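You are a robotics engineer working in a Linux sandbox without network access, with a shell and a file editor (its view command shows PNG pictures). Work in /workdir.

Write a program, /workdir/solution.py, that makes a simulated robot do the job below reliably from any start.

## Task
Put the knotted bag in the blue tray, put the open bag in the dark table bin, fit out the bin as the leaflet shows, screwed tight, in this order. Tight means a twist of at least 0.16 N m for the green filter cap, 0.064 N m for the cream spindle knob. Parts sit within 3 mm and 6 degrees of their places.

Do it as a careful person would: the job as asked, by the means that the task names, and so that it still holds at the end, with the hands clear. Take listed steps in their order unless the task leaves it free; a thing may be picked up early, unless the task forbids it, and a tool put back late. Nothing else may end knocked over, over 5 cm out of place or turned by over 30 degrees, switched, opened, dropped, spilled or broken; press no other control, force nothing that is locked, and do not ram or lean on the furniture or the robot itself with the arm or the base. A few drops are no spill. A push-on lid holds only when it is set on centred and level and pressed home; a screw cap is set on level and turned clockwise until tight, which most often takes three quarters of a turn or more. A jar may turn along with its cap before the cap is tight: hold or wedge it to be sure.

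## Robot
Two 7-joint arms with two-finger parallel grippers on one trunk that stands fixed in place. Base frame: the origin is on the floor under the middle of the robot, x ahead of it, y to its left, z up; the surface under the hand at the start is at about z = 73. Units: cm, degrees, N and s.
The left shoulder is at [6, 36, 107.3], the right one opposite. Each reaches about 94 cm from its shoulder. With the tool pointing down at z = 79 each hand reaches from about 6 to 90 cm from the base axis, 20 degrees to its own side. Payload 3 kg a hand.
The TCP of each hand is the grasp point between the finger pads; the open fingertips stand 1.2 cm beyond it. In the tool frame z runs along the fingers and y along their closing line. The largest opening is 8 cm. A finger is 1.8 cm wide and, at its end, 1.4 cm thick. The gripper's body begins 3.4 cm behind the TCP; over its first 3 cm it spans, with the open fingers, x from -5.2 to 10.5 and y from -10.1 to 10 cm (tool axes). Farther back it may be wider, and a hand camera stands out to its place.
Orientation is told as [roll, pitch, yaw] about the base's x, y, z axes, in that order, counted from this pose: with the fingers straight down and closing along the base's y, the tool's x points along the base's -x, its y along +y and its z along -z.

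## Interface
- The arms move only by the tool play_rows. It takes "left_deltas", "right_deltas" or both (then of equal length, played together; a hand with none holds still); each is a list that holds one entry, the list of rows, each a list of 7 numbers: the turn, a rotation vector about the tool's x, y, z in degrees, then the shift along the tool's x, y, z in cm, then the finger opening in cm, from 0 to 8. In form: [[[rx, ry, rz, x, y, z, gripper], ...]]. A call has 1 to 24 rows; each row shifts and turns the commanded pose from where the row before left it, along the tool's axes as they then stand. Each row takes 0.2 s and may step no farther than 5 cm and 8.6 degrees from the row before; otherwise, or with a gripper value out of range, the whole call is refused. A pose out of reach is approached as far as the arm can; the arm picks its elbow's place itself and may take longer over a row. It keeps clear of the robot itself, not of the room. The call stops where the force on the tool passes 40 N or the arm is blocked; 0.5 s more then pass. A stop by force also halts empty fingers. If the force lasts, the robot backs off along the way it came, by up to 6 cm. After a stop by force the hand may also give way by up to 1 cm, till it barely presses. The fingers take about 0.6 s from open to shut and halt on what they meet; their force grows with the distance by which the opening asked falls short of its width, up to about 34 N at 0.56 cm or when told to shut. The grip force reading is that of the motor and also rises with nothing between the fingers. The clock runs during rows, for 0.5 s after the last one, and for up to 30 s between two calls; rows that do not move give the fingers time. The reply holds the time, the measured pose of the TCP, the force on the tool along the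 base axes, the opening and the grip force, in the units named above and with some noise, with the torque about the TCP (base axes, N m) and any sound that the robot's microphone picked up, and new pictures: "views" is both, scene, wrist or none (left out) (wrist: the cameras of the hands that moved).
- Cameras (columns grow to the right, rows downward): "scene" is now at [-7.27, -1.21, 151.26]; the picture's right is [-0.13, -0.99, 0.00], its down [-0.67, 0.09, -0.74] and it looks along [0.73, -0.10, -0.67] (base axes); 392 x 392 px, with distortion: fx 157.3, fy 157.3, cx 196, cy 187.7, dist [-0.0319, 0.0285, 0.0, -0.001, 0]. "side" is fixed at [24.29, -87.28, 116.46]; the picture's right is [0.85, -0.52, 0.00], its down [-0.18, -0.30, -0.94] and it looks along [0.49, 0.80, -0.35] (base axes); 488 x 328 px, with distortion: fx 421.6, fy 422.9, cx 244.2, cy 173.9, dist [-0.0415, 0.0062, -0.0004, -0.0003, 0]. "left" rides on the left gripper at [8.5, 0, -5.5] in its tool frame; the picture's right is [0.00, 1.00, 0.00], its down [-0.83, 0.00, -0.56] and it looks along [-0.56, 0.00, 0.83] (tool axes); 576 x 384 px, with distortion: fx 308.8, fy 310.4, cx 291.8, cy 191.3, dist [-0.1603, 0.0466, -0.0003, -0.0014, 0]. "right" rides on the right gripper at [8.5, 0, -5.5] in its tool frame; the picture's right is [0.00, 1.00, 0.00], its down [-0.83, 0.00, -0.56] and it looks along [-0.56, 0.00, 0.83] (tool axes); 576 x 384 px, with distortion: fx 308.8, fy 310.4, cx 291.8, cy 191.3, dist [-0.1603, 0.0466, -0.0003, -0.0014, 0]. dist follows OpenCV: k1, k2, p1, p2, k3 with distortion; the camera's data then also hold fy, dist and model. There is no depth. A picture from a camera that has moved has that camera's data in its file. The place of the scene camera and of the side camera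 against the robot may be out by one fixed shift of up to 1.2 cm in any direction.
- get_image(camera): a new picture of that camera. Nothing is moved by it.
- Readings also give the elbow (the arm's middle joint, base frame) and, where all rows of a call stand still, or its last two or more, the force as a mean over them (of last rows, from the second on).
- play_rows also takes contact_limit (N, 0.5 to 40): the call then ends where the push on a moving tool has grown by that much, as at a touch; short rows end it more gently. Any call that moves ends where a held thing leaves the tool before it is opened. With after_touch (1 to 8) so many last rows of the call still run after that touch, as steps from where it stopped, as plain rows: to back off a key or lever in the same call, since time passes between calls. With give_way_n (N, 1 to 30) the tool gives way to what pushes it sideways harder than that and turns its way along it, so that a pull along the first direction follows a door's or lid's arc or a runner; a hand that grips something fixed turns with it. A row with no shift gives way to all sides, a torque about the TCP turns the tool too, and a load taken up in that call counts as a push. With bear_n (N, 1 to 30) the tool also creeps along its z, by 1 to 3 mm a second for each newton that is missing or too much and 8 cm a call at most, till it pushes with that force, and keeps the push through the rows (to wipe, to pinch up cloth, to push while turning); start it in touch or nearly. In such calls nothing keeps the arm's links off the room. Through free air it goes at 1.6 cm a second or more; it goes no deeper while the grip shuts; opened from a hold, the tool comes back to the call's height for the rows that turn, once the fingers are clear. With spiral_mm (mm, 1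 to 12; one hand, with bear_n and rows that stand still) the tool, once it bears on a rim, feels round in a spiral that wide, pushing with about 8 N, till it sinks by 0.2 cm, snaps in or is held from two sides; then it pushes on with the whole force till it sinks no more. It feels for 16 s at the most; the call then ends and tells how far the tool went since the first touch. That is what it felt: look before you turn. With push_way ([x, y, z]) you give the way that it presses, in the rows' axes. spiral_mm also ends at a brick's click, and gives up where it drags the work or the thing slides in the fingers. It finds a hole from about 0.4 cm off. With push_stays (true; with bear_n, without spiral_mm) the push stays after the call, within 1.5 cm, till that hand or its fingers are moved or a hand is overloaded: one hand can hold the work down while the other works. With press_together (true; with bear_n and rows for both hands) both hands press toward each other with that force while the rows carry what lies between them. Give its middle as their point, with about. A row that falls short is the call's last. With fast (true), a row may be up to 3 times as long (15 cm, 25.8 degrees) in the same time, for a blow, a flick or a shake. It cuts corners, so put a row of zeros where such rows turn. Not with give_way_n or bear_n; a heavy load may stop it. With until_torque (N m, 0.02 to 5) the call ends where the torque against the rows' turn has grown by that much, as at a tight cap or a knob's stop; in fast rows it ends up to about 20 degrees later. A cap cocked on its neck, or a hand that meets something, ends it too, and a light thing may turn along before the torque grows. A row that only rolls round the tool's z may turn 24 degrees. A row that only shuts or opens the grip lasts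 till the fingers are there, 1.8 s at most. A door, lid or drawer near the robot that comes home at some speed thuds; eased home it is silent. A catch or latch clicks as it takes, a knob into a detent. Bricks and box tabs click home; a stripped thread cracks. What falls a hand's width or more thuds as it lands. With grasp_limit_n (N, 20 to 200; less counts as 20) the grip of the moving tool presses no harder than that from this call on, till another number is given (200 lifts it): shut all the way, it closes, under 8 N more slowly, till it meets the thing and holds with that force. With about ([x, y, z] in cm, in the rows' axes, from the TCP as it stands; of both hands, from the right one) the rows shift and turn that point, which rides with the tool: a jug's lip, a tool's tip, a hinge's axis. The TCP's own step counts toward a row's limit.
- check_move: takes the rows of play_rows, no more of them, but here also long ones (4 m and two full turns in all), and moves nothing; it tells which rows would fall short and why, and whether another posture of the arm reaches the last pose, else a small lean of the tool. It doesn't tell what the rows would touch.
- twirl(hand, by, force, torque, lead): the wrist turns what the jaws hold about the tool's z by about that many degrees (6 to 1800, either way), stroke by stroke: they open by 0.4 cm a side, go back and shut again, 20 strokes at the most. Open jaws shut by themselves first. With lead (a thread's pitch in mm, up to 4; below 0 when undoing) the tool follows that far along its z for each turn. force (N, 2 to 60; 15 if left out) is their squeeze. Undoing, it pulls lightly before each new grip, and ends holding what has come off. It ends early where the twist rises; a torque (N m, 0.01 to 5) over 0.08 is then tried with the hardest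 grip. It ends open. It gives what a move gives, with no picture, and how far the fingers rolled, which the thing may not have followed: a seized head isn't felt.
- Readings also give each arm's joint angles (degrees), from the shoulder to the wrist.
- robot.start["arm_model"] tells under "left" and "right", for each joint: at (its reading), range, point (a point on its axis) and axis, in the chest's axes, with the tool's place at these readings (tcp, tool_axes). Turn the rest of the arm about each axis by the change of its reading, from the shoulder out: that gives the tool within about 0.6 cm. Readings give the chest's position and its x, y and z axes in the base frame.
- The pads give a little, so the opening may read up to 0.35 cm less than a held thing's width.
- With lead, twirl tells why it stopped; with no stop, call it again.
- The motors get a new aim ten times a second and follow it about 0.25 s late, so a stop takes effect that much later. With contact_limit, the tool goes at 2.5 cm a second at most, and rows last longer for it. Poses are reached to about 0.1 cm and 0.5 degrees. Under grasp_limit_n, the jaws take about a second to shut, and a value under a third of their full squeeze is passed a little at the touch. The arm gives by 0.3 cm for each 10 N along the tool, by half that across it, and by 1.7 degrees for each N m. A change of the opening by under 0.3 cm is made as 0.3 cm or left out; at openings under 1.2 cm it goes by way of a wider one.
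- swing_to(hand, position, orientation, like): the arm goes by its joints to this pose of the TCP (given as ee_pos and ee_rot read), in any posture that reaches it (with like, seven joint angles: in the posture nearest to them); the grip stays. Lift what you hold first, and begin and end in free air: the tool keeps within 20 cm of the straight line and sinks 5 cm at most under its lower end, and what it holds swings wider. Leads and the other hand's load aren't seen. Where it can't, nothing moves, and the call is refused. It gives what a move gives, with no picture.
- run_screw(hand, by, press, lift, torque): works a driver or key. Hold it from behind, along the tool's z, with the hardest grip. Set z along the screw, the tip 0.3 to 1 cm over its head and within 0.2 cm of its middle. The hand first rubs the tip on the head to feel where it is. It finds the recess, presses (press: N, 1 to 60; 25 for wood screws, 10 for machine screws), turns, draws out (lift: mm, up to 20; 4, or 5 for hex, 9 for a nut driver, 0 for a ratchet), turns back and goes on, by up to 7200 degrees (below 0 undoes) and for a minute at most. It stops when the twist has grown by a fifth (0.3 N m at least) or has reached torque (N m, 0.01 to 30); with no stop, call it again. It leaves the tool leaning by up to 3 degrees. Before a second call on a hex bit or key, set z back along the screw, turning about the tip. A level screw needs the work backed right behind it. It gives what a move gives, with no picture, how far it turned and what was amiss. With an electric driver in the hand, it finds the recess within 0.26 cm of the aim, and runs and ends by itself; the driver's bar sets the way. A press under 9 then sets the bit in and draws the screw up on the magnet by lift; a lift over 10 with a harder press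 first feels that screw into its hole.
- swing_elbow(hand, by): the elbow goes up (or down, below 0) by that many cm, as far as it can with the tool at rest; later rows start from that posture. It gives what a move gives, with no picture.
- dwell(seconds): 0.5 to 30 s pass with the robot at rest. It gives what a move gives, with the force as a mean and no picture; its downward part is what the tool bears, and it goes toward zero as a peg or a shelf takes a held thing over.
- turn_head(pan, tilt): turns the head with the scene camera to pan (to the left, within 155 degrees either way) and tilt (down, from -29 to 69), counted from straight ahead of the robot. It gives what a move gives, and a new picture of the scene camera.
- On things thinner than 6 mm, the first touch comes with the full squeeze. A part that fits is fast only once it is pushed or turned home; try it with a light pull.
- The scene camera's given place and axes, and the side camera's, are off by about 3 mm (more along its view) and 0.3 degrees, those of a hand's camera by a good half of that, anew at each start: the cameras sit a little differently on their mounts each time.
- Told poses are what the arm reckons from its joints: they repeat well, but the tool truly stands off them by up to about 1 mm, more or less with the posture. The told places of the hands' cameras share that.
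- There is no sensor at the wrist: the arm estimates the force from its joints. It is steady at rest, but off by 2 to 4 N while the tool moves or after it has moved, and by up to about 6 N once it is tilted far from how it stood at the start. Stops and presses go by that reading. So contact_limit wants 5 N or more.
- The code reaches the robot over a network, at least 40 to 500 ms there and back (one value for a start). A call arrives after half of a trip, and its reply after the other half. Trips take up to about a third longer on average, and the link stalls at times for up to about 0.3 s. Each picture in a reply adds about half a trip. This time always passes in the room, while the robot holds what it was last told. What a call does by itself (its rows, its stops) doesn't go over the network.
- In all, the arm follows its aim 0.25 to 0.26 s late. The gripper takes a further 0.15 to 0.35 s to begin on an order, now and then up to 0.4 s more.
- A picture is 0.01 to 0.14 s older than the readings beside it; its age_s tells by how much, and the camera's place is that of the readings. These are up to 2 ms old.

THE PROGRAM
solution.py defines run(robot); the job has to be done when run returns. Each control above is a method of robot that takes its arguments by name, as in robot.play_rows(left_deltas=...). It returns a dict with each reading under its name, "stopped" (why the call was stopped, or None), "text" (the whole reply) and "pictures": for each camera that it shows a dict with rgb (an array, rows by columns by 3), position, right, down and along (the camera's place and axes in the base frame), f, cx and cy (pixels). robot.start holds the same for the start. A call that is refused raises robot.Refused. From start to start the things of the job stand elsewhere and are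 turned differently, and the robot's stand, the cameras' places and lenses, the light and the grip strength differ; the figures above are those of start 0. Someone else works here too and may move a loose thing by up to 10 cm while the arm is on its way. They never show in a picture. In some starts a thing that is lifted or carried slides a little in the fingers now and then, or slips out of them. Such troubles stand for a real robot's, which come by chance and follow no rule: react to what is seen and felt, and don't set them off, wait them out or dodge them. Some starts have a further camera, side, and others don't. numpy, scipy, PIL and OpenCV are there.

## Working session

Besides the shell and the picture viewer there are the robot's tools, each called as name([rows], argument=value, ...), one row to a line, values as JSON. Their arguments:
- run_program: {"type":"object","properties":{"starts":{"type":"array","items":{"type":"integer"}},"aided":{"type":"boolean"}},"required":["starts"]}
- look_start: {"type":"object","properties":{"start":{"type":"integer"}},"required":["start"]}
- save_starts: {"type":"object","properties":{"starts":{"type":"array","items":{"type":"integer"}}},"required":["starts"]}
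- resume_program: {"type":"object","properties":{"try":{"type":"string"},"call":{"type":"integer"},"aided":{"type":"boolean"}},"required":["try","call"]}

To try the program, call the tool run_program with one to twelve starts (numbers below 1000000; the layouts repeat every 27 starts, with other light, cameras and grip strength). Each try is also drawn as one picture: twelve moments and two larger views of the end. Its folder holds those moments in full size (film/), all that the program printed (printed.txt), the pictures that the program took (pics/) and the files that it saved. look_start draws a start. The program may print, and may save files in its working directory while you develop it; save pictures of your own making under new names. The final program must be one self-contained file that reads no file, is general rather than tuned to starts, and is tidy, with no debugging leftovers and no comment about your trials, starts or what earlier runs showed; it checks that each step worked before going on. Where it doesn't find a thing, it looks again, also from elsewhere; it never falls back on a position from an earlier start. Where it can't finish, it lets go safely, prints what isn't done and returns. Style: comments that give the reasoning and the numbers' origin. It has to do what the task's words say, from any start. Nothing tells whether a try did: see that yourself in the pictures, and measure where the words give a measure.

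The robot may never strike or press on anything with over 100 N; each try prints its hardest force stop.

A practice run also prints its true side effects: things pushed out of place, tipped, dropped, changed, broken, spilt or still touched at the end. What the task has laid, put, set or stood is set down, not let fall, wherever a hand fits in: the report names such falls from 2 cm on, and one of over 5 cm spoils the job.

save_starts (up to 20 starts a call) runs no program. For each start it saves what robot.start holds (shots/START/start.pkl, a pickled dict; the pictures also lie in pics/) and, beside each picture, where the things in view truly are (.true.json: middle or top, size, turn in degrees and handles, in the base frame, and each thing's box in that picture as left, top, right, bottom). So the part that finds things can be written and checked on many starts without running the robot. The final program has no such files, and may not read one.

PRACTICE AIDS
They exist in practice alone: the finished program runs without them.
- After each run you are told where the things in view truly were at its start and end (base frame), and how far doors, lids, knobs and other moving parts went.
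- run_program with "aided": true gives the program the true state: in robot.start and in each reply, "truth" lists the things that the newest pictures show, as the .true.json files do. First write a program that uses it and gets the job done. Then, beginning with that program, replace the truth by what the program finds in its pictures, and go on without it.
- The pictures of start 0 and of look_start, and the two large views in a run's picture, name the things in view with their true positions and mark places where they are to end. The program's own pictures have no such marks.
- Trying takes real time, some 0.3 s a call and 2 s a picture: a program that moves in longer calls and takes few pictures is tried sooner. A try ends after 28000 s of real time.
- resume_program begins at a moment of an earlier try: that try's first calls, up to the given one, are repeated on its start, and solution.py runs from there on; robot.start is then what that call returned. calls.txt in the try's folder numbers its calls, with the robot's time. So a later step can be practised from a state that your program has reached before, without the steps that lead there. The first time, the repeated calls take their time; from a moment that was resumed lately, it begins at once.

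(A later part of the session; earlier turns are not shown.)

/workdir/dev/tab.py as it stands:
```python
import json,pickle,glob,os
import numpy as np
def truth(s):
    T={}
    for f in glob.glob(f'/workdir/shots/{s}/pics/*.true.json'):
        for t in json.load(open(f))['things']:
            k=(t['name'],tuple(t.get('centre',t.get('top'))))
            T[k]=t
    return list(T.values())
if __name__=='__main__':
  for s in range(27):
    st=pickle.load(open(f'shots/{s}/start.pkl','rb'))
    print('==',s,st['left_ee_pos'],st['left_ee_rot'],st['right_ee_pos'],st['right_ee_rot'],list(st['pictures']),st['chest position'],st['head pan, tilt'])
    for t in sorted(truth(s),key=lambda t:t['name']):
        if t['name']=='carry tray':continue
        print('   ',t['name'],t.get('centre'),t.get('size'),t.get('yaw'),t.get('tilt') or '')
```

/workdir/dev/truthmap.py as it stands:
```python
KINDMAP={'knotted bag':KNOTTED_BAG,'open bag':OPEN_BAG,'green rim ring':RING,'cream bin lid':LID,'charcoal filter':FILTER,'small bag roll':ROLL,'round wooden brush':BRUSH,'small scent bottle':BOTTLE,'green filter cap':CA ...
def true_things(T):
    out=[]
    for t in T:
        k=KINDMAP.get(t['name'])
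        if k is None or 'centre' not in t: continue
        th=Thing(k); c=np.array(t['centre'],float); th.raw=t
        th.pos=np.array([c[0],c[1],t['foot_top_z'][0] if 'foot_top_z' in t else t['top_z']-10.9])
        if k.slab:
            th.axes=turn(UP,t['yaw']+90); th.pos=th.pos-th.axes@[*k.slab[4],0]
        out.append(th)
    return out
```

```bash
cd /workdir && cat src/30_vision.py src/40_scene.py
```

```text
# -------------------------------------------------------------------- seeing

class View:
    """One picture of a hand camera, with the hand's pose at that moment."""

    def __init__(self, picture, arm):
        left, _, right = np.linalg.svd(np.array([picture["right"], picture["down"], picture["along"]], float))
        self.axes = (left @ right).T
        self.eye = arm.pos + arm.axes @ arm.mount
        self.focal = np.array([picture["f"], picture.get("fy", picture["f"])])
        self.centre = np.array([picture["cx"], picture["cy"]])
        self.dist = np.asarray(picture.get("dist", np.zeros(5)), float)
        self.tool_pos, self.tool_axes, self.width = arm.pos, arm.axes, arm.width
        self.image = cv2.GaussianBlur(np.asarray(picture["rgb"], np.float32), (0, 0), 0.7)
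        self.size = np.array(self.image.shape[1::-1])
        self.board_hue = arm.board_hue
        self.in_hand = []       # the held part, once it is known how it lies in the fingers
        self._likeness = {}

    def project(self, points):
        local = (points - self.eye) @ self.axes
        depth = np.maximum(local[..., 2], 1e-2)
        x, y = local[..., 0] / depth, local[..., 1] / depth
        r2 = np.minimum(x * x + y * y, 3.0)     # beyond the picture's corners the lens model means nothing
        k1, k2, p1, p2, k3 = self.dist
        radial = 1 + r2 * (k1 + r2 * (k2 + r2 * k3))
        bent = np.stack([x * radial + 2 * p1 * x * y + p2 * (r2 + 2 * x * x),
                         y * radial + p1 * (r2 + 2 * y * y) + 2 * p2 * x * y], axis=-1)
        return bent * self.focal + self.centre

    def in_frame(self, pixels):
        return ((pixels > 3) & (pixels < self.size - 4)).all(axis=-1)

    def behind_fingers(self, points):
        local, eye = (points - self.tool_pos) @ self.tool_axes, (self.eye - self.tool_pos) @ self.tool_axes
        hidden = np.zeros(points.shape[:-1], bool)
        for x in (-0.9, -0.3, 0.3, 0.9):        # cuts through the 1.8 cm wide fingers
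            share = (eye[0] - x) / np.maximum(eye[0] - local[..., 0], 1e-3)
            out = np.abs(eye[1] + share * (local[..., 1] - eye[1])) - self.width / 2
            z = eye[2] + share * (local[..., 2] - eye[2])
            hidden |= (share < 1.02) & (z < 1.1) & (out > -0.15) & (out < 1.6 + np.clip(-0.4 - z, 0, 1.3))
        return hidden

    def shows(self, points, blockers):
        """Which of the points are in the picture and hidden neither by a finger nor by a blocker."""
        visible = self.in_frame(self.project(points)) & ~self.behind_fingers(points)
        for thing in (*blockers, *self.in_hand):
            local = (points[visible] - thing.pos) @ thing.axes
            visible[visible] = ~thing.kind.hides(local, (self.eye - thing.pos) @ thing.axes, swell=0.08)
        return visible

    def sample(self, image, pixels):
        pixels = pixels.astype(np.float32)
        return cv2.remap(image, pixels[..., 0], pixels[..., 1], cv2.INTER_LINEAR, borderMode=cv2.BORDER_REPLICATE)

    def tones(self):
        """Log brightness and the two log colour ratios, each less that of the board around there."""
        logs = np.log(cv2.GaussianBlur(self.image, (0, 0), 0.8) + 6.0)
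        hues = np.float32(logs[..., 1:2] - logs[..., ::2] - self.board_hue)
        brightness, board = logs.mean(axis=2), np.float32(np.abs(hues).max(axis=2) < 0.02) + 1e-3
        level = cv2.GaussianBlur(board * brightness, (0, 0), 30) / cv2.GaussianBlur(board, (0, 0), 30)
        return np.dstack([brightness - level, hues])

    def likeness(self, colour):
        """For each pixel, 1 where it has that colour, falling to 0 outside the colour's ranges."""
        if colour not in self._likeness:
            low, high = np.array(COLOURS[colour], np.float32).T
            excess = np.maximum(np.maximum(low - self.tones, self.tones - high), 0) / np.float32([0.08, 0.02, 0.03])
            self._likeness[colour] = np.exp(-0.5 * (excess ** 2).sum(axis=2))
        return self._likeness[colour]

    def colour_match(self, kind, feet, axes, blockers=()):
        """For each of many places of a thing: how well its colours show there, less how much of
        them shows just around it; and the share of it that is in view."""
        points, normals, areas, colours = kind.paint
        points = feet[:, None] + points @ axes.T
        # Pale and straw faces are much like the board, and the drum's black walls mirror it.
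        weights = areas * np.where(np.isin(colours, ("pale", "straw", "black")), 0.1, 1.0)
        weights = weights * np.maximum((unit(self.eye - points) * (normals @ axes.T)).sum(axis=2) - 0.1, 0)
        if len(feet) == 1:
            weights[0, kind.hides(kind.paint[0], (self.eye - feet[0]) @ axes)] = 0
        seen, pixels = weights * self.shows(points, blockers), self.project(points)
        match = np.zeros_like(seen)
        for colour in set(colours):
            match[:, colours == colour] = self.sample(self.likeness(colour), pixels[:, colours == colour])
        score = (match * seen).sum(axis=1) / (seen.sum(axis=1) + 1e-6)

        points, before, after = kind.surround
        points = feet[:, None] + points @ axes.T
        sight = self.eye - points
        around = (sight * (before @ axes.T)).sum(axis=2) * (sight * (after @ axes.T)).sum(axis=2) < 0
        spill = self.sample(self.likeness(kind.colour), self.project(points))
        score -= 0.6 * (spill * around).sum(axis=1) / (around.sum(axis=1) + 1e-6)
        return score, seen.sum(axis=1) / (weights.sum(axis=1) + 1e-6)

    def likely_places(self, kind, axes, feet):
        """Where on a grid of places for its foot the colours suggest such a thing, as (score, foot)."""
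        own = kind.paint[0][kind.paint[3] == kind.colour]
        trial = sum(self.sample(self.likeness(kind.colour), self.project(feet + axes @ point))
                    for point in own[::len(own) // 5]) > 1.5
        scores = np.zeros(trial.shape)
        if trial.any():
            score, share = self.colour_match(kind, feet[trial], axes)
            scores[trial] = score * np.minimum(share / 0.6, 1)
        peaks = (scores == maximum_filter(scores, 7)) & (scores > 0.3)
        return list(zip(scores[peaks], feet[peaks]))

    def edge_profiles(self, points, directions, reach):
        """Pixels and normals of model edges, and the picture's contrast across each, in half pixels."""
        pixels = self.project(points)
        along = unit(self.project(points + 0.01 * directions) - pixels)
        normals = along[:, ::-1] * [-1, 1]
        across = pixels[:, None] + np.arange(-reach - 0.5, reach + 0.6, 0.5)[:, None] * normals[:, None]
        colours = sum(self.sample(self.image, across + k * along[:, None]) for k in (-1.2, 0, 1.2)) / 3
        return pixels, normals, np.linalg.norm(colours[:, 2:] - colours[:, :-2], axis=2)


SHIFT_X, SHIFT_Y, SHIFT_Z, TURN_X, TURN_Y, TURN_Z = np.diag([1.0, 1.0, 1.0] + [np.pi / 180] * 3)


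def fit_edges(views, edges_of, pos, axes, freedom, sweep=2):
    """Move a model (pos, axes) until its edges lie on those of the pictures.

    edges_of(view, pos, axes) gives the edges that show. Each row of freedom is a way in which the
    model may be off, as shift and turn, by about the most to be expected. The first sweep of
    them are tried all through on a grid, then all are refined by least squares.
    Returns the pose and the share of the model's edges that were found.
    """
    freedom = np.array(freedom)
    total, found = np.zeros(len(freedom)), 0.0
    for reach, span in ((None, 1.0), (None, 0.25), (3, 0), (2, 0), (2, 0)):
        slopes, profiles = [], []
        for view in views:
            points, directions = edges_of(view, pos, axes)
            if len(points) < 4:
                continue
            pixels, normals, profile = view.edge_profiles(points, directions, reach or 40)
            nudged = points + 0.01 * (freedom[:, None, :3] + np.cross(freedom[:, None, 3:], points - pos))
            slopes.append(100 * ((view.project(nudged) - pixels) * normals).sum(axis=2).T)
            profiles.append(profile)
        if sum(map(len, slopes)) < 15:
            return pos, axes, 0.0
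        slopes, profiles = np.vstack(slopes), np.vstack(profiles)
        rows, middle = np.arange(len(slopes)), profiles.shape[1] // 2
        if reach is None:
            counts = np.clip(span * np.abs(slopes[:, :sweep]).mean(axis=0), 2, 20 if sweep < 3 else 9).astype(int)
            grid = np.array(list(itertools.product(*(np.linspace(-span, span, 2 * n + 1) for n in counts))))
            strength = profiles / (profiles + 8.0)      # so that a few glaring edges don't outvote the rest
            mesh = np.linalg.norm(span * np.abs(slopes[:, :sweep]).mean(axis=0) / counts)
            strength = maximum_filter(strength, (1, int(2 * mesh) | 1))     # lest the grid step over an edge
            index = np.clip(np.rint(2 * grid @ slopes[:, :sweep].T).astype(int) + middle, 0, 2 * middle)
            step = np.zeros(len(freedom))
            step[:sweep] = grid[(strength[rows, index].mean(axis=1) - 0.01 * (grid ** 2).sum(axis=1)).argmax()]
        else:
            peak = np.clip(profiles.argmax(axis=1), 1, 2 * middle - 1)
            before, top, after = (profiles[rows, peak + k] for k in (-1, 0, 1))
            clear = (top >= before) & (top >= after) & (top > 2.5)
            offset = (peak - middle + clear * 0.5 * (after - before) / np.maximum(2 * top - before - after, 1e-6)) / 2
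            step = np.zeros(len(freedom))
            for _ in range(6):
                miss = offset - slopes @ step
                weights = clear * top / (top + 4.0) / (1 + (miss / (0.4 * reach)) ** 2) ** 2
                step = np.linalg.solve(slopes.T @ (slopes * weights[:, None]) + 4 * np.eye(len(step)),
                                       slopes.T @ (weights * offset) - 4 * total * (np.arange(len(step)) >= sweep))
            found = np.mean(clear & (np.abs(miss) < 1.0))
        total += step
        move = step @ freedom
        pos, axes = pos + move[:3], Rotation.from_rotvec(move[3:]).as_matrix() @ axes
    return pos, axes, found


def edges_of_kind(kind, blockers):
    """An edges_of for fit_edges: the edges of that kind of thing which neither it nor a blocker hides."""
    def edges_of(view, pos, axes):
        eye = (view.eye - pos) @ axes
        points, directions = kind.edges(eye)
        keep = ~kind.hides(points, eye)
        points, directions = pos + points[keep] @ axes.T, directions[keep] @ axes.T
        keep = view.shows(points, blockers)
        return points[keep], directions[keep]
    return edges_of


def fit_load(arm, view):
    """How the held part lies in the fingers now: its foot and its axis in the tool's frame.

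    It may have slid down or along the pads, tipped about the closing line, or sagged a little.
    """
    load, (x, y, _) = arm.load, arm.axes.T
    sag, tip = (np.radians(1) * np.r_[np.cross(line, load.pos - arm.pos), line] for line in (x, y))
    freedom = [SHIFT_Z, np.r_[0.8 * x, 0, 0, 0], 12 * tip, 0.5 * sag]
    foot, axes, found = fit_edges([view], edges_of_kind(load.kind, ()), load.pos - 0.5 * UP, load.axes, freedom, sweep=3)
    if found < 0.4:
        return arm.held_pos, arm.held_axis
    if angle_between(axes, load.axes) > 4:
        return (foot - arm.pos) @ arm.axes, axes[:, 2] @ arm.axes
    # Less of a tilt is noise. Sideways, up to 2 mm, this picture is no better than those before the grip.
    shift = load.placed(foot, axes).middle - load.middle
    shift[:2] -= 0.5 * np.clip(shift[:2], -0.2, 0.2)
    return arm.held_pos + shift @ arm.axes, arm.held_axis


def edges_of_fingertips(view, pos, axes):
    """The edges of the fingertips' faces toward the camera: black pad, white finger behind it."""
    points, directions = [], []
    lines = (((0.93, -0.45), (0.93, 0.8)), ((1.42, -0.45), (1.42, 0.8)), ((0.15, 0.91), (1.3, 0.91)),
             ((0.15, -0.55), (0.8, -0.55)))
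    for side, (a, b) in itertools.product((-1, 1), lines):
        a, b = (np.array([0.9, side * (view.width / 2 + y), z]) for y, z in (a, b))
        points.append(np.linspace(a, b, 12))
        directions.append(np.tile(unit(b - a), (12, 1)))
    return pos + np.vstack(points) @ axes.T, np.vstack(directions) @ axes.T


def calibrate_camera(arm):
    """Learn how the camera sits on the hand, from the fingertips, and how it renders the board."""
    view = arm.look()
    freedom = [np.r_[view.axes[:, k] * most, 0, 0, 0] for k, most in enumerate((0.5, 0.5, 0.8))]
    seems, _, found = fit_edges([view], edges_of_fingertips, arm.pos, arm.axes, freedom, sweep=3)
    arm.mount = arm.mount + (arm.pos - seems) @ arm.axes
    # The board's is the commonest colour in the middle of the table.
    middle = np.array([(x, y, BOARD_Z) for x in np.arange(60, 89, 1.5) for y in np.arange(-36, 37, 1.5)])
    hues = view.sample(view.tones, view.project(middle[view.shows(middle, ())])[None])[0, :, 1:]
    alike = np.abs(hues[:, None] - hues).max(axis=2) < 0.025
    arm.board_hue = arm.board_hue + np.median(hues[alike[alike.sum(axis=1).argmax()]], axis=0)
    return found


# ------------------------------------------------------------ what is where

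Fit = collections.namedtuple("Fit", "merit pos axes edges")


class Scene:
    """All things of the job, and the ways to find them in pictures."""

    def __init__(self):
        self.bin, self.tray = Thing(BIN), Thing(TRAY)
        self.knotted_bag = Thing(KNOTTED_BAG, self.tray, (0, 0, 0.4))
        self.open_bag = Thing(OPEN_BAG, self.bin, (0, 0, 1.6))
        self.ring = Thing(RING, self.bin, (0, 0, 13.8))
        self.lid = Thing(LID, self.ring, (0, 0, 1.5))
        # In the order of the task and the leaflet; of two alike, the far one comes first.
        self.parts = [self.knotted_bag, self.open_bag, self.ring, self.lid,
                      Thing(FILTER, self.lid, (0, 0, 2.6)), Thing(CAP, self.lid, (0, 0, 2.6)),
                      *(Thing(ROLL, self.bin, (*spindle, 1.6)) for spindle in SPINDLES[::-1]),
                      *(Thing(KNOB, self.bin, (*spindle, 8.03)) for spindle in SPINDLES[::-1]),
                      Thing(BRUSH, self.bin, (*BRUSH_SOCKET, 1.6)), Thing(BOTTLE, self.bin, (*BOTTLE_SOCKET, 1.6))]
        # In the order of search: the large ones first, since they hide and resemble the small ones.
        self.things = [self.bin, self.tray, *sorted(self.parts, key=lambda part: -part.kind.radius * part.kind.height)]

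    def besides(self, *left_out):
        """The things whose place is known, but for these."""
        return [thing for thing in self.things if thing.pos is not None and thing not in left_out]

    def others_if(self, thing, pos, axes):
        """The other things as they would stand with this one at that pose: what rests on it goes along."""
        spin = axes @ thing.axes.T
        return [other.placed(pos + spin @ (other.pos - thing.pos), spin @ other.axes) if other.rides_on(thing)
                else other for other in self.besides(thing)]

    def move(self, thing, pos, axes):
        """Give a thing a new pose. A stack moves as one."""
        if thing.seated and thing.kind not in BAGS:
            thing, pos, axes = thing.base, thing.base.pos + pos - thing.pos, thing.base.axes
        for other, moved in zip(self.besides(thing), self.others_if(thing, pos, axes)):
            other.pos, other.axes = moved.pos, moved.axes
        thing.pos, thing.axes = pos, axes

    def colour_score(self, thing, views, pos, axes):
        """How well the thing's colours show at that pose, and how much of it is in view."""
        others = self.others_if(thing, pos, axes)
        scores, shares = np.hstack([view.colour_match(thing.kind, pos[None], axes, others) for view in views])
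        # The less of it shows, the nearer the score is to an undecided one.
        return (scores @ shares + 0.05) / (shares.sum() + 0.1), shares.max()

    def fit(self, thing, views, pos, axes, within, height=0.0, tilt=0.0):
        """The best pose near this one. A merit over 0 speaks for the thing being there."""
        freedom = [within * SHIFT_X, within * SHIFT_Y]
        middle = axes[:, 2] * thing.kind.height / 2
        about_middle = [np.r_[np.cross(middle, spin[3:]), spin[3:]] for spin in (TURN_X, TURN_Y, TURN_Z)]
        if thing.kind.slab or abs(axes[2, 2]) < 0.7:
            freedom.append((6 if thing.kind.slab else 14) * within * about_middle[2])
        sweep = len(freedom)
        freedom += [height * SHIFT_Z] * (height > 0) + [tilt * spin for spin in about_middle[:2]] * (tilt > 0)
        edges_of = edges_of_kind(thing.kind, self.others_if(thing, pos, axes))
        pos, axes, found = fit_edges(views, edges_of, pos, axes, freedom, sweep)
        colour, _ = self.colour_score(thing, views, pos, axes)
        # Bags are creased, so few of their edges lie where the model has them.
        shape = found + 0.25 * (thing.kind in BAGS)
        return Fit(min(colour + shape - 1.0, 2 * (colour - 0.45), 3 * (shape - 0.35)), pos, axes, found)

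    def leaning_fit(self, thing, views, pos, axes, within):
        """As fit, for a thing that may lean on another: it is tried with a lean to each side, and raised."""
        best, half = self.fit(thing, views, pos, axes, within, height=0.5, tilt=6.0), thing.kind.height / 2
        for _ in range(3):
            start, middle = best, thing.placed(best.pos, best.axes).middle
            for x, y, rise in ((6, 0, 0), (-6, 0, 0), (0, 6, 0), (0, -6, 0), (0, 0, 0.6), (0, 0, -0.6)):
                lean = turn((x, y, 0), 1.0) @ start.axes
                fit = self.fit(thing, views, middle + rise * UP - half * lean[:, 2], lean, within, height=0.5, tilt=6.0)
                best = max(best, fit, key=lambda fit: fit.edges)
            if best.edges < start.edges + 0.04:
                break
        return best._replace(axes=swing(axes[:, 2], best.axes[:, 2]) @ axes)     # no spin about its own axis

    def best_fit(self, thing, views, pos, axes, within):
        """As fit, with the freedom that the thing has."""
        if thing.askew and not thing.seated:
            return self.leaning_fit(thing, views, pos, axes, within)
        return self.fit(thing, views, pos, axes, within, height=0.15)

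    def guesses(self, thing, views, fallen=False, near=None):
        """Poses at which the colours suggest the thing, the likeliest first.

        They are standing ones or, if it may have fallen, any at rest; all over the table or near a spot.
        """
        kind = thing.kind
        yaws = {BIN: range(-60, 61, 15), TRAY: range(-45, 45, 15)}.get(kind, [0])
        rests = [(turn(UP, yaw), kind.height / 2) for yaw in yaws]
        if fallen and kind.height > 0.6 * kind.radius:
            rests += [(turn(UP, yaw) @ turn((0, 1, 0), 90), kind.radius)
                      for yaw in range(0, 180 if kind in REVERSIBLE else 360, 20)]
        if fallen and kind in (RING, LID, CAP, KNOB):
            rests.append((turn((0, 1, 0), 180), kind.height / 2))
        step = 1.0 if kind.radius > 3 else 0.5
        spans = (WORK_X, WORK_Y) if near is None else [(middle - 7.0, middle + 7.0) for middle in near[:2]]
        floor = np.dstack(np.meshgrid(*(np.arange(*span, step) for span in spans), [BOARD_Z]))
        others = [other for other in self.besides(thing) if not other.rides_on(thing)]
        if fallen:
            stack = [other for other in others if other.base is self.bin]
            others = [other for other in others if other not in stack]
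            wide = [other for other in stack if other.kind.radius > 3]
            floor[..., 2] = grey_opening(floor_under(floor, wide), 3)      # nothing comes to rest on a spindle
        found = [(score, foot, axes) for axes, height in rests for view in views for score, foot
                 in view.likely_places(kind, axes, floor + height * UP - axes[:, 2] * kind.height / 2)]
        scored, count = [], collections.Counter()
        for _, foot, axes in sorted(found, key=lambda guess: -guess[0]):
            middle = (foot + axes[:, 2] * kind.height / 2) * [1, 1, 0] + BOARD_Z * UP
            if (count[round(axes[2, 2])] < 30
                    and not any(axes is old[2] and np.linalg.norm(foot - old[1]) < 1.5 for old in scored)
                    and gaps(middle, others) > 0.5 * min(kind.radius, kind.height / 2)):
                count[round(axes[2, 2])] += 1
                scored.append((self.colour_score(thing, views, foot, axes)[0], foot, axes))
        return [(foot, axes) for score, foot, axes in sorted(scored, key=lambda guess: -guess[0]) if score > 0.3]

    def search(self, thing, views, to_beat=0.0):
        """Look all over the table for a thing that stands on it. False if it isn't seen."""
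        fits = [self.best_fit(thing, views, *guess, 0.7 + 0.15 * thing.kind.radius)
                for guess in self.guesses(thing, views)[:3]]
        best = max(fits, key=lambda fit: fit.merit, default=None)
        if best is None or best.merit <= to_beat:
            return False
        thing.rests_on = None
        self.move(thing, best.pos, best.axes)
        return True

    def make_out(self, part, views, near=None):
        """The ways in which a part may lie that has perhaps fallen, the likeliest first."""
        fits = collections.defaultdict(list)        # a few of each: upright, on its side, upside down
        for foot, axes in self.guesses(part, views, True, near):
            rest = round(axes[2, 2])
            if len(fits[rest]) < (6 if rest else 12):
                fits[rest] += [self.fit(part, views, foot + drop * UP, axes, 1.0, height=0.5, tilt=8.0)
                               for drop in (0.0, TABLE_Z - BOARD_Z)]      # on the board or beside it
        for alike in fits.values():
            best = max(alike, key=lambda fit: fit.merit)
            alike.append(self.leaning_fit(part, views, best.pos, best.axes, 1.0))
        return sorted(itertools.chain(*fits.values()), key=lambda fit: -fit.merit)

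    def follow(self, thing, views, within=1.0, or_search=False):
        """Pin a thing down near where it was, or perhaps where it plainly is now. False if it isn't seen."""
        fit = self.best_fit(thing, views, thing.pos, thing.axes, within)
        merit = max(fit.merit, fit.edges - 0.6)     # where it was before, its edges alone are proof
        if thing.kind.slab:
            merit = min(merit, 3 * (fit.edges - 0.48))      # moved along its side, it still fits in part
        if or_search and merit < 0.2 and not thing.rests_on and self.search(thing, views, max(fit.merit + 0.15, merit, 0.1)):
            return True
        if merit > -0.1:
            self.move(thing, fit.pos, fit.axes)
        return merit > -0.1

    def find_in_seat(self, part, views):
        """See whether a part is in its seat."""
        bag = part.kind in BAGS
        fit = self.fit(part, views, part.home, np.eye(3), 2.0 if bag else 0.5, height=0.5)
        if fit.merit < 0 or np.linalg.norm((fit.pos - part.home) * [1, 1, 0.6]) > (2.5 if bag else 0.5):
            return False
        part.pos, part.axes, part.rests_on = np.r_[fit.pos[:2], part.home[2]] if bag else part.home, np.eye(3), part.host
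        return True

    def find_in_bin(self, views):
        """See whether the knotted bag stands in the drum: its tuft shows over the rim."""
        bag, pos = self.knotted_bag, self.bin.at(0, 0, 1.6)
        tuft = pos + UP * (bag.kind.height - 1.0)
        green = [view.sample(view.likeness("green"), view.project(tuft[None, None])) > 0.5
                 for view in views if view.shows(tuft[None], ())]
        if green and np.mean(green) > 0.6:
            bag.pos, bag.axes, bag.rests_on = pos, np.eye(3), self.bin
            return True
        return False
```

```bash
cd /workdir && cat src/50_plan.py; cat dev/hook.py dev/short.py dev/rdrop.py; cat dev/t23.py
```

```text
# ------------------------------------------------------------------ planning

YAW_STEP = 5.0


def fingertip_drop(pitch):
    """How far the lowest corner of a fingertip lies under the TCP."""
    return 0.95 * np.cos(np.radians(pitch)) + 0.9 * abs(np.sin(np.radians(pitch)))


def grip_pose(kind, foot, axis, yaw, pitch, side=0):
    """The tool's pose for gripping a standing part; side tells which wall a wall grip takes."""
    axes = swing(UP, axis) @ tool_axes(yaw, pitch)
    return foot + (kind.grip + fingertip_drop(pitch)) * axis + side * kind.grip_radius * axes[..., 1], axes


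def risk(arm, pos, axes, opening, things, touched):
    """For each of many poses: 0 where the arm has plenty of room and reach, 1 or more where it has
    hardly any, infinite where it won't do. The fingers may meet the touched things."""
    spare = arm.spare_reach(pos, axes)
    risks, reached = np.full(spare.shape, np.inf), spare >= 0
    pos, axes = pos[reached], axes[reached]
    fingers, body = (pos[:, None] + points @ axes.transpose(0, 2, 1) for points in hand_points(round(opening, 1)))
    margins = np.array([0.2 + 0.7 * spare[reached],
                        1.5 * (gaps(fingers, [thing for thing in things if thing not in touched]).min(axis=1) - 0.1),
                        gaps(body, things, board=True).min(axis=1) - 0.3,
                        gaps(arm.links(pos, axes), things, board=True).min(axis=1) - LINK_RADIUS - 0.3])
    risks[reached] = np.where(margins < 0, np.inf, np.exp(-np.abs(margins) / 0.5)).sum(axis=0)
    return risks


def yaws_of(arm):
    return np.arange(-170.0, 171.0, YAW_STEP) - 60.0 * arm.outward


def seat_risks(scene, arm, part, pitch, side=0):
    """The risk, for each yaw, of holding the part in its seat and opening the jaws there."""
    # The fingers reach into the drum or pass closely over what lies under the part.
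    touched = [thing for thing in scene.besides(part)
               if thing is part.host or thing.pos[2] + thing.kind.height < part.home[2] + part.kind.grip]
    poses = grip_pose(part.kind, part.home, UP, yaws_of(arm), pitch, side)
    return risk(arm, *poses, part.kind.widths[1] + 0.8, scene.besides(part), touched)


def longest_stroke(arm, risks):
    """The first and the last yaw of the longest clockwise turn that stays well in the clear."""
    runs = [[yaw for yaw, _ in run] for clear, run in itertools.groupby(zip(yaws_of(arm), risks), lambda x: x[1] < 0.5)
            if clear]
    run = max(runs, key=len, default=[0.0])
    middle, half = np.mean(run), min(np.ptp(run) / 2, 70.0)
    return middle + half, middle - half


# pos and axes: the tool's pose in the part's frame; pitch and yaw: the tool's at the seat.
Grip = collections.namedtuple("Grip", "cost arm opening widths pos axes pitch yaw")


def cheapest(plans):
    return min((plan for plan in plans if plan and np.isfinite(plan[0])), key=lambda plan: plan[0], default=None)


def plan_grip(scene, arm, part):
    """The best way for this arm to take a standing part and set it in its seat, or None.

    The parts are round, so the yaw may differ between taking and setting; the pitch may not.
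    """
    kind, yaws, grips = part.kind, yaws_of(arm), []
    turning = 0.0006 * np.abs(yaws[:, None] - yaws) + 0.0003 * np.abs(yaws[:, None] - arm.angles(arm.axes)[0])
    for pitch, side in itertools.product(range(-40, 31, 5), (-1, 1) if kind.grip_radius else (0,)):
        put = seat_risks(scene, arm, part, pitch, side)
        if kind in THREADS:
            first, last = longest_stroke(arm, put)
            put = np.where((np.abs(yaws - first + 1) < YAW_STEP / 2) & (first > last), 40.0 / (first - last + 1), np.inf)
        if put.min() > 4:
            continue
        pos, axes = grip_pose(kind, part.pos, part.axes[:, 2], yaws, pitch, side)
        for spare in (2.6, 1.2):
            opening = kind.widths[1] + spare
            pick = risk(arm, pos, axes, opening, scene.besides(), [part, part.rests_on, part.base])
            costs = pick[:, None] + put + turning + 0.006 * abs(pitch) + 0.1 * (2.6 - spare)
            i, j = np.unravel_index(costs.argmin(), costs.shape)
            grips.append(Grip(costs[i, j], arm, opening, kind.widths, (pos[i] - part.pos) @ part.axes,
                              part.axes.T @ axes[i], pitch, yaws[j]))
    return cheapest(grips)


def ways_to_rest(kind, foot, axis):
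    """The pitches at which a part that is held so can be let go: (cost, pitch, height of the TCP, rest).

    Best is upright (rest 0). The hand can't lean far enough for half a turn at once, so second
    best is on its side (90), and last upside down (180).
    """
    body, ways = foot + kind.hull @ swing(UP, axis).T, {}
    # Let go with its edge on the board, a part rights itself from half the lean that would topple it.
    slack = 0.5 * np.degrees(np.arctan(2 * kind.radius / kind.height))
    for pitch in range(-48, 61, 4):
        upward = tool_axes(0, pitch)[2]
        tilt = np.degrees(np.arccos(np.clip(abs(axis @ upward) if kind in REVERSIBLE else axis @ upward, -1, 1)))
        rest = 90 * round(tilt / 90)
        height = -(body @ upward).min()
        # Where the leaning hand would meet the board first, the part is let go a few mm early.
        early = max(0.7 - (hand_points(8.0)[1] @ upward).min() - height, fingertip_drop(pitch) + 0.1 - height, 0.0)
        if abs(tilt - rest) < (8.0 if rest else slack) and early < 1.3 and (rest != 90 or kind.height > kind.radius):
            cost = rest / 20 + 0.04 * abs(tilt - rest) + 1.5 * early + 0.002 * abs(pitch)
            ways.setdefault(rest, []).append((cost, pitch, height + early, rest))
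    return sorted(way for alike in ways.values() for way in sorted(alike)[:3])


def plan_set_down(scene, arm, part, foot, axis, opening):
    """Where to leave a part that is held so (in the tool's frame): (cost, pos, axes) or None."""
    kind, others, best = part.kind, scene.besides(part), None
    places = np.array([scene.bin.at(x, y, 0) for x in np.arange(*FREE_X, 3.5) for y in np.arange(*FREE_Y, 3.5)]
                      + [part.last_seen] * (kind.radius > 3))     # a large part may find no other room
    places[:, 2] = BOARD_Z
    space = gaps(places, others) - kind.radius
    order = np.argsort(0.15 * np.linalg.norm(places - arm.shoulder, axis=1) - np.minimum(space, 6.0))
    for cost, pitch, height, rest in ways_to_rest(kind, foot, axis):
        spots = part.home[None] if kind is KNOTTED_BAG and not rest else places[order[space[order] > 0.3][:14]]
        if not len(spots) or best and best[0] < cost + 0.5:
            continue
        axes = np.tile(tool_axes(yaws_of(arm)[::4], pitch), (len(spots), 1, 1))
        spots = np.repeat(spots, len(axes) // len(spots), axis=0)
        pos = spots + height * UP - axes @ (foot + axis * kind.height / 2) * [1, 1, 0]
        costs = cost + risk(arm, pos, axes, opening, others, ()) + 0.1 * (1 + axes[:, 0, 0])
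        if rest:
            top = axes @ (axis + [1e-3, 0, 0]) * [1, 1, 0]
            ends = spots + np.array([-0.5, 0.5])[:, None, None] * kind.height * top
            costs[gaps(ends, others).min(axis=0) < kind.radius] = np.inf
            # The next grip leans toward the part's top. Without room for that, it takes one move more.
            bearing = np.degrees(np.arctan2(top[:, 1], top[:, 0]))
            hold = ends[0] + kind.holds[0][0] * top + (kind.radius + 0.3) * UP
            costs += np.min([risk(arm, hold, tool_axes(bearing + about, lean), kind.widths[1] + 1.0, others, ())
                             for about, lean in ((0, 48), (180, -30))], axis=0, initial=3.0)
        best = cheapest([best, (costs.min(), pos[costs.argmin()], axes[costs.argmin()])])
    return best


def plan_rescue(scene, arm, part):
    """A grip on a part that lies over or is hemmed in, from which it can be set down better; or None."""
    kind, axis, grips = part.kind, part.axes[:, 2], []
    floor = (part.pos + kind.hull @ part.axes.T)[:, 2].min()
    # The closing line has to be level: square to the part's axis, or along it from end to end.
    bearing = np.degrees(np.arctan2(axis[1], axis[0]))
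    holds = [(part.at(0, 0, height), widths, yaws) for height, widths in kind.holds
             for yaws in ([yaws_of(arm)] if abs(axis[2]) > 0.97 else [[bearing], [bearing + 180]])]
    if abs(axis[2]) < 0.25 and kind.height < 6.5:
        holds.append((part.middle + (kind.radius - 0.9) * UP, (kind.height - 0.4, kind.height + 0.3),
                      [bearing - 90, bearing + 90]))
    # The room that the part takes is better told in its own frame than by upright columns.
    upright, others = [part.placed(np.zeros(3), np.eye(3))], scene.besides(part)
    for (point, widths, yaws), pitch, rise, side in itertools.product(
            holds, (-45, -38, -30, -20, -10, 0, 10, 20, 30, 40, 48, 56), (0.0, 0.6), {-kind.grip_radius, kind.grip_radius}):
        axes = tool_axes(yaws, pitch)
        pos = point + rise * UP + side * axes[..., 1]
        pos[:, 2] = np.maximum(pos[:, 2], floor + fingertip_drop(pitch) + 0.3)
        body = (pos[0] + hand_points(8.0)[1] @ axes[0].T - part.pos) @ part.axes
        if np.maximum(gaps(body, upright), -body[:, 2]).min() > 0.4:
            for spare in (2.0, 0.7):
                opening = min(widths[1] + spare, 8.0)
                costs = risk(arm, pos, axes, opening, others, ()) + 0.5 * rise + 0.15 * (2.0 - spare)
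                grips.append(Grip(costs.min(), arm, opening, widths, (pos[costs.argmin()] - part.pos) @ part.axes,
                                  part.axes.T @ axes[costs.argmin()], None, None))
    hopes = [(grip.cost + way[0], grip) for grip in grips if np.isfinite(grip.cost)
             for way in ways_to_rest(kind, -grip.pos @ grip.axes, grip.axes[2])[:1]]
    best, tried = None, []
    for hope, grip in sorted(hopes, key=lambda hope: hope[0]):
        if (best is None or hope + 0.5 < best.cost) and not any(np.allclose(grip.axes[2], old) for old in tried):
            tried.append(grip.axes[2])
            if put := plan_set_down(scene, arm, part, -grip.pos @ grip.axes, grip.axes[2], grip.widths[1] + 0.8):
                best = cheapest([best, grip._replace(cost=grip.cost + put[0])])
    return best


def plan_drag(scene, arm, lid):
    """The cost, where to press on the lid (from its foot), the way to draw it and the tool's axes; or None."""
    toward, lengths, drags = unit((arm.shoulder - lid.pos) * [1, 1, 0]), np.arange(0.0, 6.1, 1.5), []
    for veer, pitch in itertools.product((-40, -20, 0, 20, 40), range(-35, 31, 5)):
        way = turn(UP, veer) @ toward
        track = lid.pos + lengths[:, None] * way
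        space = gaps(track, scene.besides(lid))
        track = track[np.minimum.accumulate(space) >= min(lid.kind.radius + 0.2, space[0])]
        # The tips' lowest edge presses 5.2 cm from the middle: over the lid's foot, lest it tip.
        axes = tool_axes(yaws_of(arm), pitch)
        spots, worst = 5.2 * way + 1.3 * UP - axes @ [-0.9 * np.sign(pitch), 0, 0.95], 0.0
        for length, foot in zip(lengths, track):
            worst = np.maximum(worst, risk(arm, foot + spots, axes, 0.0, scene.besides(), [lid]))
            best = worst.argmin()
            if length and np.isfinite(worst[best]):
                cost = worst[best] + 0.006 * abs(pitch) - 0.15 * length * (way @ toward)
                drags.append((cost, spots[best], length * way, axes[best]))
    return cheapest(drags)


def crossing_height(scene, arm, goal, margin=2.0):
    """The least height of the TCP at which hand, load and forearm pass over everything to the goal."""
    own = np.vstack(hand_points(round(arm.opening, 1)))
    if arm.held is not None:
        own = np.vstack([own, arm.held_pos + arm.held.kind.hull @ swing(UP, arm.held_axis).T])
    height = -np.inf
    for pose in [(arm.pos, arm.axes)] + arm.path((arm.pos, arm.axes), goal, 2.0):
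        pos, axes = arm.drawn_in(*pose)
        for points, size in ((pos + own @ axes.T, 0.0), (arm.links(pos, axes), LINK_RADIUS)):
            aside, above = aside_and_above(points, scene.besides())
            height = max(height, pos[2] + size + margin - above[aside < size + margin].min())
    return height


# ======== development only
import pickle, time, traceback, builtins
np.set_printoptions(precision=2, suppress=True, linewidth=250)
_LOG = open('log.txt', 'w'); _REC = []; _S = {'truth': [], 'n': 0, 'clock': 0, 'last': {}}
def log(*a): builtins.print(f"[{_S['n']} {_S['clock']:.0f}s]", *a, file=_LOG, flush=True)
_NAMES = {'knotted bag':'knotted bag','open bag':'open bag','rim ring':'green rim ring','lid':'cream bin lid','filter':'charcoal filter','bag roll':'small bag roll','brush':'round wooden brush','scent bottle':'small scent bottle','filter cap':'green filter cap','spindle knob':'cream spindle knob','tray':'blue tray','bin':'dark table bin'}
def _true(thing, pos=None, raw=False):
    pos = thing.pos if pos is None else pos
    if pos is None: return ''
    c = []
    for t in _S['truth']:
        if t['name'] == _NAMES[thing.name] and 'centre' in t:
            p = np.array([*t['centre'][:2], t['foot_top_z'][0] if 'foot_top_z' in t else t.get('top_z', 0) - 10.9])
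            if thing.kind.slab: p = p - turn(UP, t['yaw'] + 90) @ [*thing.kind.slab[4], 0]
            c.append((np.linalg.norm(p - pos), p, t))
    if not c: return ''
    _, p, t = min(c, key=lambda x: x[0])
    if raw: return p, t
    return f"ERR {pos - p} yaw {t.get('yaw')} tilt {t.get('tilt', '')}"
class _Spy:
    def __init__(s, r): s.r = r; s.start = r.start; s.Refused = r.Refused
    def __getattr__(s, name):
        def call(**k):
            r = getattr(s.r, name)(**k); _S['n'] += 1; _S['clock'] = r.get('clock', _S['clock'])
            h = k.get('hand') or ('left' if 'left_deltas' in k else 'right'); rows = k.get(h + '_deltas', [[]])[0]
            extra = [l for l in r['text'].split('\n') if not l.startswith(('left_', 'right_', 'chest', 'head', 'clock', 'left joints', 'right joints', 'picture', 'stops so far')) and l.strip()]
            extra = ['TOUCH' if 'changed by as much as was asked' in l and 'force' in l else l for l in extra]
            o = {a: b for a, b in k.items() if 'deltas' not in a}
            if r.get('truth'): _S['truth'] = r['truth']
            a = _S['job'].arm
            q = a.held is not None and not a.held.seated and h == a.side and _true(a.held, a.load.pos - a.pos + r[h + '_ee_pos'], True)
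            if q:
                ro, pi, ya = r[h + '_ee_rot']; rel = (np.array(q[1]['centre']) - r[h + '_ee_pos']) @ tool_axes(ya, pi, ro)
                if _S.get('rel') is None: _S['rel'] = rel
                if np.linalg.norm(rel - _S['rel']) > (.8 if a.held.kind in BAGS else .25):
                    log('SLIDE', a.held.name, rel - _S['rel'], 'pitch', pi, 'tilt', q[1].get('tilt'), 'at', np.array(q[1]['centre']), 'Fz', r[h + '_ft_force'][2]); _S['rel'] = rel
            elif a.held is None:
                _S['rel'] = None
                if 'grasp_limit_n' in k and _S.get('step') is not None and rows[0][6] == 0:
                    q = _true(_S['parts'][_S['step']], None, True); ro, pi, ya = r[h + '_ee_rot']
                    if q: _S['rel'] = (np.array(q[1]['centre']) - r[h + '_ee_pos']) @ tool_axes(ya, pi, ro)
            o.pop('push_way', None)
            log('    .', h[0], len(rows), np.array(r[h + '_ee_pos']), np.array(r[h + '_ee_rot']), 'F', np.array(r[h + '_ft_force']), 'T', r[h + '_wrist_torque'], 'w', r[h + '_gripper_width'], *[f'{a[:7]}={b}' for a, b in o.items()], *extra)
            return r
        return call
def _wrap(owner, name, after=None, before=None):
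    f = owner[name] if isinstance(owner, dict) else getattr(owner, name)
    def g(*a, **k):
        try: before and before(*a, **k)
        except Exception as e: log('HOOK', name, repr(e))
        t0 = time.process_time(); r = f(*a, **k); _S['dt'] = time.process_time() - t0
        try: after and after(r, *a, **k)
        except Exception as e: log('HOOK', name, repr(e))
        return r
    if isinstance(owner, dict): owner[name] = g
    else: setattr(owner, name, g)
def _rec(v, a):
    sc = _S['job'].scene
    _REC.append(dict(n=_S['n'], side=a.side, pic=a.picture, pos=a.pos, axes=a.axes, width=a.width, mount=a.mount, hue=a.board_hue, truth=_S['truth'],
                     held=a.held and (a.held.name, a.held_pos.copy(), a.held_axis.copy()), step=_S.get('step'),
                     scene=[(t.name, t.pos, t.axes, t.rests_on and sc.things.index(t.rests_on)) for t in sc.things]))
_wrap(Arm, 'look', _rec)
_wrap(globals(), 'calibrate_camera', lambda r, a: log('calib', a.side, a.mount - CAMERA_MOUNT, r, a.board_hue))
_wrap(globals(), 'fit_edges', lambda r, *a, **k: _S.update(found=r[2]))
def _logfit(r, s, t, v, pos, *a, **k):
    if _S.get('quiet'): return
    q = _true(t, r[1], True); m = t.placed(r[1], r[2]).middle
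    e = '' if not q else f"ERR {(r[1] - q[0]) if t.kind.slab or t.kind in BAGS or not q[1].get('tilt') else m - q[1]['centre']} tilt {q[1].get('tilt')}"
    log('  fit', t.name, len(v), f"merit {r[0]:.2f} edges {r[3]:.2f}", r[1], 'd', r[1] - pos, *(['axis', r[2][:, 2]] if r[2][2, 2] < .9999 else []), e)
_wrap(Scene, 'fit', _logfit)
_wrap(Scene, 'best_fit', lambda *a: (_S.update(quiet=0), _logfit(*a)), lambda *a: _S.update(quiet=1))
_wrap(Scene, 'search', lambda r, s, t, v, *k: log(' search', t.name, r, k, f"{_S['dt']:.1f}s"))
_wrap(Scene, 'make_out', lambda r, s, t, v, *a: (_S.update(quiet=0), log(' make_out', t.name, len(v), *a, *[(round(f.merit, 2), f.pos, f.axes[:, 2]) for f in r[:2]], f"{_S['dt']:.1f}s", r and _true(t, r[0].pos))), lambda *a: _S.update(quiet=1))
_wrap(Job, 'choose_grip', lambda r, j, p: log(' grip', p.name, r and (r.arm.side, round(float(r.cost), 2), r.opening, r.arm.angles(p.axes @ r.axes).round(), r.pitch, r.yaw and float(r.yaw)), f"{_S['dt']:.1f}s"))
def _held(r, a, v):
    q = _true(a.held, a.load.pos, True)
    log('  held', a.held.name, 'd', r[0] - a.held_pos, f"tilt {np.degrees(np.cross(a.held_axis, r[1])[1]):.1f}", *(('TRUE d', (q[0] - a.load.pos) @ a.axes, q[1].get('tilt')) if q else ()))
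_wrap(globals(), 'fit_load', _held)
_wrap(Job, 'fit', before=lambda j, p: (log('STEP', p.name), _S.update(step=_S['parts'].index(p))))
_wrap(Job, 'stroke', lambda r, j, p, *a, **k: k.get('pieces') and log('  torques', p.name, p.turned, list(r[0])))
_wrap(Job, 'insert', lambda r, j, y: log('  inserted', j.arm.held.name, 'off', j.arm.load.pos - j.arm.held.home, 'feels', _S['feel']), before=lambda *a: _S.update(feel=0))
_wrap(Arm, 'feel', before=lambda *a, **k: _S.update(feel=_S.get('feel', 0) + 1))
for _n in ('survey', 'hunt', 'sight_seat', 'screw', 'recover', 'set_aside', 'draw_nearer'):
    _wrap(Job, _n, before=lambda *a, _n=_n, **k: log(' ' + _n, *[x.name for x in a if isinstance(x, Thing)]))
_wrap(Job, 'let_go', before=lambda *a, **k: log(' leave '))
_wrap(Trouble, '__init__', before=lambda s, *a: log('TROUBLE', *a))
_wrap(Job, '__init__', lambda _, j, r: _S.update(job=j, parts=list(j.scene.parts)))
_run = run
def run(robot):
    try:
        _run(_Spy(robot))
    except BaseException:
        log(traceback.format_exc()[-900:]); builtins.print("CRASH")
    finally:
        log('END cpu', round(time.process_time()))
        pickle.dump(dict(start={k: v for k, v in robot.start.items() if k != 'pictures'}, rec=_REC), open('views.pkl', 'wb'))

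THREADS[KNOB] = THREADS[KNOB]._replace(twist=-1)
_screw0 = Job.screw
def _screw(s, p, pitch):
    if p.kind is KNOB:
        t = THREADS[KNOB]; THREADS[KNOB] = t._replace(length=130.); p.seat = (*p.seat[:2], 8.6)
        try: return _screw0(s, p, pitch)
        finally: THREADS[KNOB] = t; p.turned = 3000
    return _screw0(s, p, pitch)
Job.screw = _screw

# ======== development only: open the fingers at random to practise recovery; go on after a failed step
_move0 = Arm.move
_D = {}
def _job_run(s):
    rng = np.random.default_rng(int(abs(s.arms[0].pos @ [1e2, 1e4, 1e6])))
    parts = list(s.scene.parts)
    _D['ev'] = {parts[i]: rng.uniform(.15, .8) for i in [*rng.choice(range(4, 12), 4, replace=False), *([rng.integers(1, 4)] if rng.random() < .4 else [])]}
    log('SCENARIO', [(p.name, round(f, 2)) for p, f in _D['ev'].items()])
    s.survey(s.scene.things); bad = []
    for part in parts:
        if part.host in bad: bad.append(part); continue
        for attempt in range(4):
            try:
                if attempt: s.recover(part)
                s.fit(part); break
            except Trouble as trouble:
                if 'left the fingers' not in str(trouble): print(f"{trouble}.")
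        else:
            bad.append(part); s.scene.parts.remove(part); s.scene.parts.append(part)
            if part.pos is None: s.scene.things.remove(part)
            s.free_hand()
    return bad
def _move(a, *goals, step=3.0):
    e = a.held and _D['ev'].pop(a.held, None)
    if e:
        poses = [(a.pos, a.axes)]
        for g in goals: poses += a.path(poses[-1], g, step) + [g]
        poses = [a.drawn_in(*p) for p in poses[1:]]; k = max(1, int(e * len(poses)))
        a.play(poses[:k]); p, a.held = a.held, None; log('EVENT drop', p.name, a.pos)
        a.opening = min(8., a.width + 1.0); a.play([poses[k - 1]] + poses[k:k + 3]); a.jaws(0.)
        raise Trouble(f"the {p.name} left the fingers")
    return _move0(a, *goals, step=step)
Job.run, Arm.move = _job_run, _move
# fit_load hypotheses on recorded held views
from lib import *
from multiprocessing import Pool
def hyp(arm,view):
    load,(x,y,_)=arm.load,arm.axes.T; E=edges_of_kind(load.kind,())
    sag,tip=(np.radians(1)*np.r_[np.cross(l,load.pos-arm.pos),l] for l in(x,y))
    h1=fit_edges([view],E,load.pos-.6*UP,load.axes,[.9*SHIFT_Z,np.r_[.08*x,0,0,0],.7*tip,.5*sag],sweep=1)
    h2=fit_edges([view],E,load.pos-.5*UP,load.axes,[SHIFT_Z,np.r_[.8*x,0,0,0],12*tip,.5*sag],sweep=3)
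    return [(f,(load.placed(p,a).middle-load.middle),angle_between(a,load.axes)) for p,a,f in(h1,h2)]
def one(run):
    R=Rec(run); out=[]; prior=None
    for r in R.rec:
        if not r['held'] or 'bag' in r['held'][0] and 'roll' not in r['held'][0]: prior=None; continue
        prior=prior or r['held']; r=dict(r,held=prior); _,a,sc,p,v=R.get(r); v.in_hand=[]
        out.append((run,r['n'],p.name,hyp(a,v),a.angles(a.axes)))
    return out
if __name__=='__main__':
    O=sum(Pool(2).map(one,[d.split('/')[-1] for d in sorted(glob.glob('../runs/02[03]_*'))]),[]); pickle.dump(O,open('/tmp/hyp.pkl','wb'))
    for name in sorted({o[2] for o in O}):
        Q=[o for o in O if o[2]==name]; f1=np.array([o[3][0][0] for o in Q]); f2=np.array([o[3][1][0] for o in Q]); z=np.array([o[3][0][1][2] for o in Q])
        print(name,len(Q),'f1',np.percentile(f1,[0,10,50]),'gain',np.percentile(f2-f1,[50,90,100]),'z',np.percentile(z,[0,5,50,95,100]),'xy',np.percentile([np.hypot(*o[3][0][1][:2]) for o in Q],[50,100]))
        for o in Q:
            (a,d,_),(b,e,t)=o[3]
            if b-a>.1 or abs(d[2])>.3: print('   ',o[0],o[1],f'{a:.2f}',d,f'{b:.2f}',e,round(t))
```

```bash
cd /workdir && cat dev/ed.py dev/lib.py; ls runs | awk -F_ '{print $1}' | uniq -c; df -h . | tail -1
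```

```text
def sub(f,*pairs):
    f='/workdir/'+f; s=open(f).read()
    for a,b in zip(pairs[::2],pairs[1::2]):
        assert s.count(a)==1,(f,a,s.count(a)); s=s.replace(a,b)
    open(f,'w').write(s)
def between(f,a,b,new):
    f='/workdir/'+f; s=open(f).read(); assert s.count(a)==1,(a,s.count(a)); i=s.index(a); j=s.index(b,i) if b else len(s)
    open(f,'w').write(s[:i]+new+s[j:])
import os; os.environ['OPENBLAS_NUM_THREADS']='1'
import sys,glob,pickle,json; sys.path.insert(0,'/workdir/dev')
for _f in sorted(glob.glob('/workdir/src/*.py')): exec(compile(open(_f).read(),_f,'exec'))
from tab import truth
exec(open('/workdir/dev/truthmap.py').read())
class FakeRobot:
    def __init__(s,st): s.start=st
def calib(pic,arm):
    arm.mount=CAMERA_MOUNT; v=View(pic,arm)
    fr=[np.r_[v.axes[:,i]*k,0,0,0] for i,k in((0,.5),(1,.5),(2,.8))]
    p,_,q=fit_edges([v],edges_of_fingertips,arm.pos,arm.axes,fr,3)
    arm.mount=CAMERA_MOUNT+(arm.pos-p)@arm.axes; return q
def draw(v,P,centre=None,half=None,size=300,g=.8,txt=''):
    uv=v.project(P) if len(P) else np.zeros((0,2))
    c=(uv.max(0)+uv.min(0))/2 if centre is None else centre; half=half or max(14,np.ptp(uv,axis=0).max()*.62); sc=size/2/half
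    M=np.array([[-sc,0,size/2+sc*c[0]],[0,-sc,size/2+sc*c[1]]])
    im=cv2.warpAffine(v.image,M,(size,size),flags=cv2.INTER_CUBIC); im=(255*(np.clip(im,0,255)/255.)**g).astype(np.uint8)
    for u in uv@M[:,:2].T+M[:,2]: cv2.circle(im,(int(round(u[0])),int(round(u[1]))),1,(255,0,0),-1)
    cv2.putText(im,txt,(2,12),0,.4,(255,255,0))
    return im
def save(f,ims,cols):
    ims=list(ims)
    while len(ims)%cols: ims.append(np.zeros_like(ims[0]))
    cv2.imwrite(f,np.vstack([np.hstack(ims[i:i+cols]) for i in range(0,len(ims),cols)])[:,:,::-1])
np.set_printoptions(precision=2,suppress=True,linewidth=200)
def load_survey(s,run='008'):
    d=pickle.load(open(f'/workdir/runs/{run}_start{s}/views.pkl','rb')); R=FakeRobot(d['start'])
    arms={h:Arm(R,h) for h in('left','right')}; views=[]; T={}
    for r in d['rec']:
        for t in r['truth']: T[(t['name'],tuple(t.get('centre',t.get('top'))))]=t
    for i,r in enumerate(d['rec']):
        a=arms[r['side']]; a.pos,a.axes,a.width=r['pos'],r['axes'],r['width']
        if i<2: calib(r['pic'],a)
        else: views.append(View(r['pic'],a))
    return views,true_things(T.values()),arms
def sethue(views,arms):
    G=np.array([(x,y,BOARD_Z) for x in np.arange(60,89,1.) for y in np.arange(-36,37,1.)])
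    for v0,v1 in((views[0],views[2]),(views[1],views[3])):
        h=v0.sample(v0.tones,v0.project(G[v0.shows(G,[])])[None])[0][:,1:]
        n=(np.abs(h[:,None]-h[None,::5]).max(2)<.02).sum(1); c=h[n.argmax()]; c=np.median(h[np.abs(h-c).max(1)<.03],axis=0)
        del v0.tones; v0.board_hue=v1.board_hue=c
class Rec:
    def __init__(s,run):
        d=pickle.load(open(f'/workdir/runs/{run}/views.pkl','rb')); s.R=FakeRobot(d['start']); s.rec=d['rec']
    def __iter__(s): return (s.get(r) for r in s.rec)
    def at(s,n): return s.get([r for r in s.rec if r['n']==n][0])
    def get(s,r):
        a=Arm(s.R,r['side']); a.pos,a.axes,a.width,a.mount,a.board_hue=r['pos'],r['axes'],r['width'],r['mount'],r['hue']
        sc=Scene()
        pool=list(sc.things); sc.things=[pool.pop([t.name for t in pool].index(x[0])) for x in r['scene']]
        for t,(n,p,ax,on) in zip(sc.things,r['scene']): t.pos,t.axes,t.rests_on=p,ax,None if on is None else sc.things[on]
        part=None if r['step'] is None else sc.parts[r['step']]
        if r['held']:
            a.held,a.held_pos,a.held_axis=part,*r['held'][1:]; part.pos=None
        v=View(r['pic'],a); v.in_hand=[a.load] if a.held else []
        return r,a,sc,part,v
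      1 003
      1 004
      1 005
      1 006
      1 007
     12 008
      1 009
      1 010
      1 011
      1 012
      1 013
      1 014
      2 015
      1 016
      1 017
      4 018
      4 019
      8 020
     12 021
     12 022
     12 023
/dev/vda        252G  5.0G   77G   7% /
```

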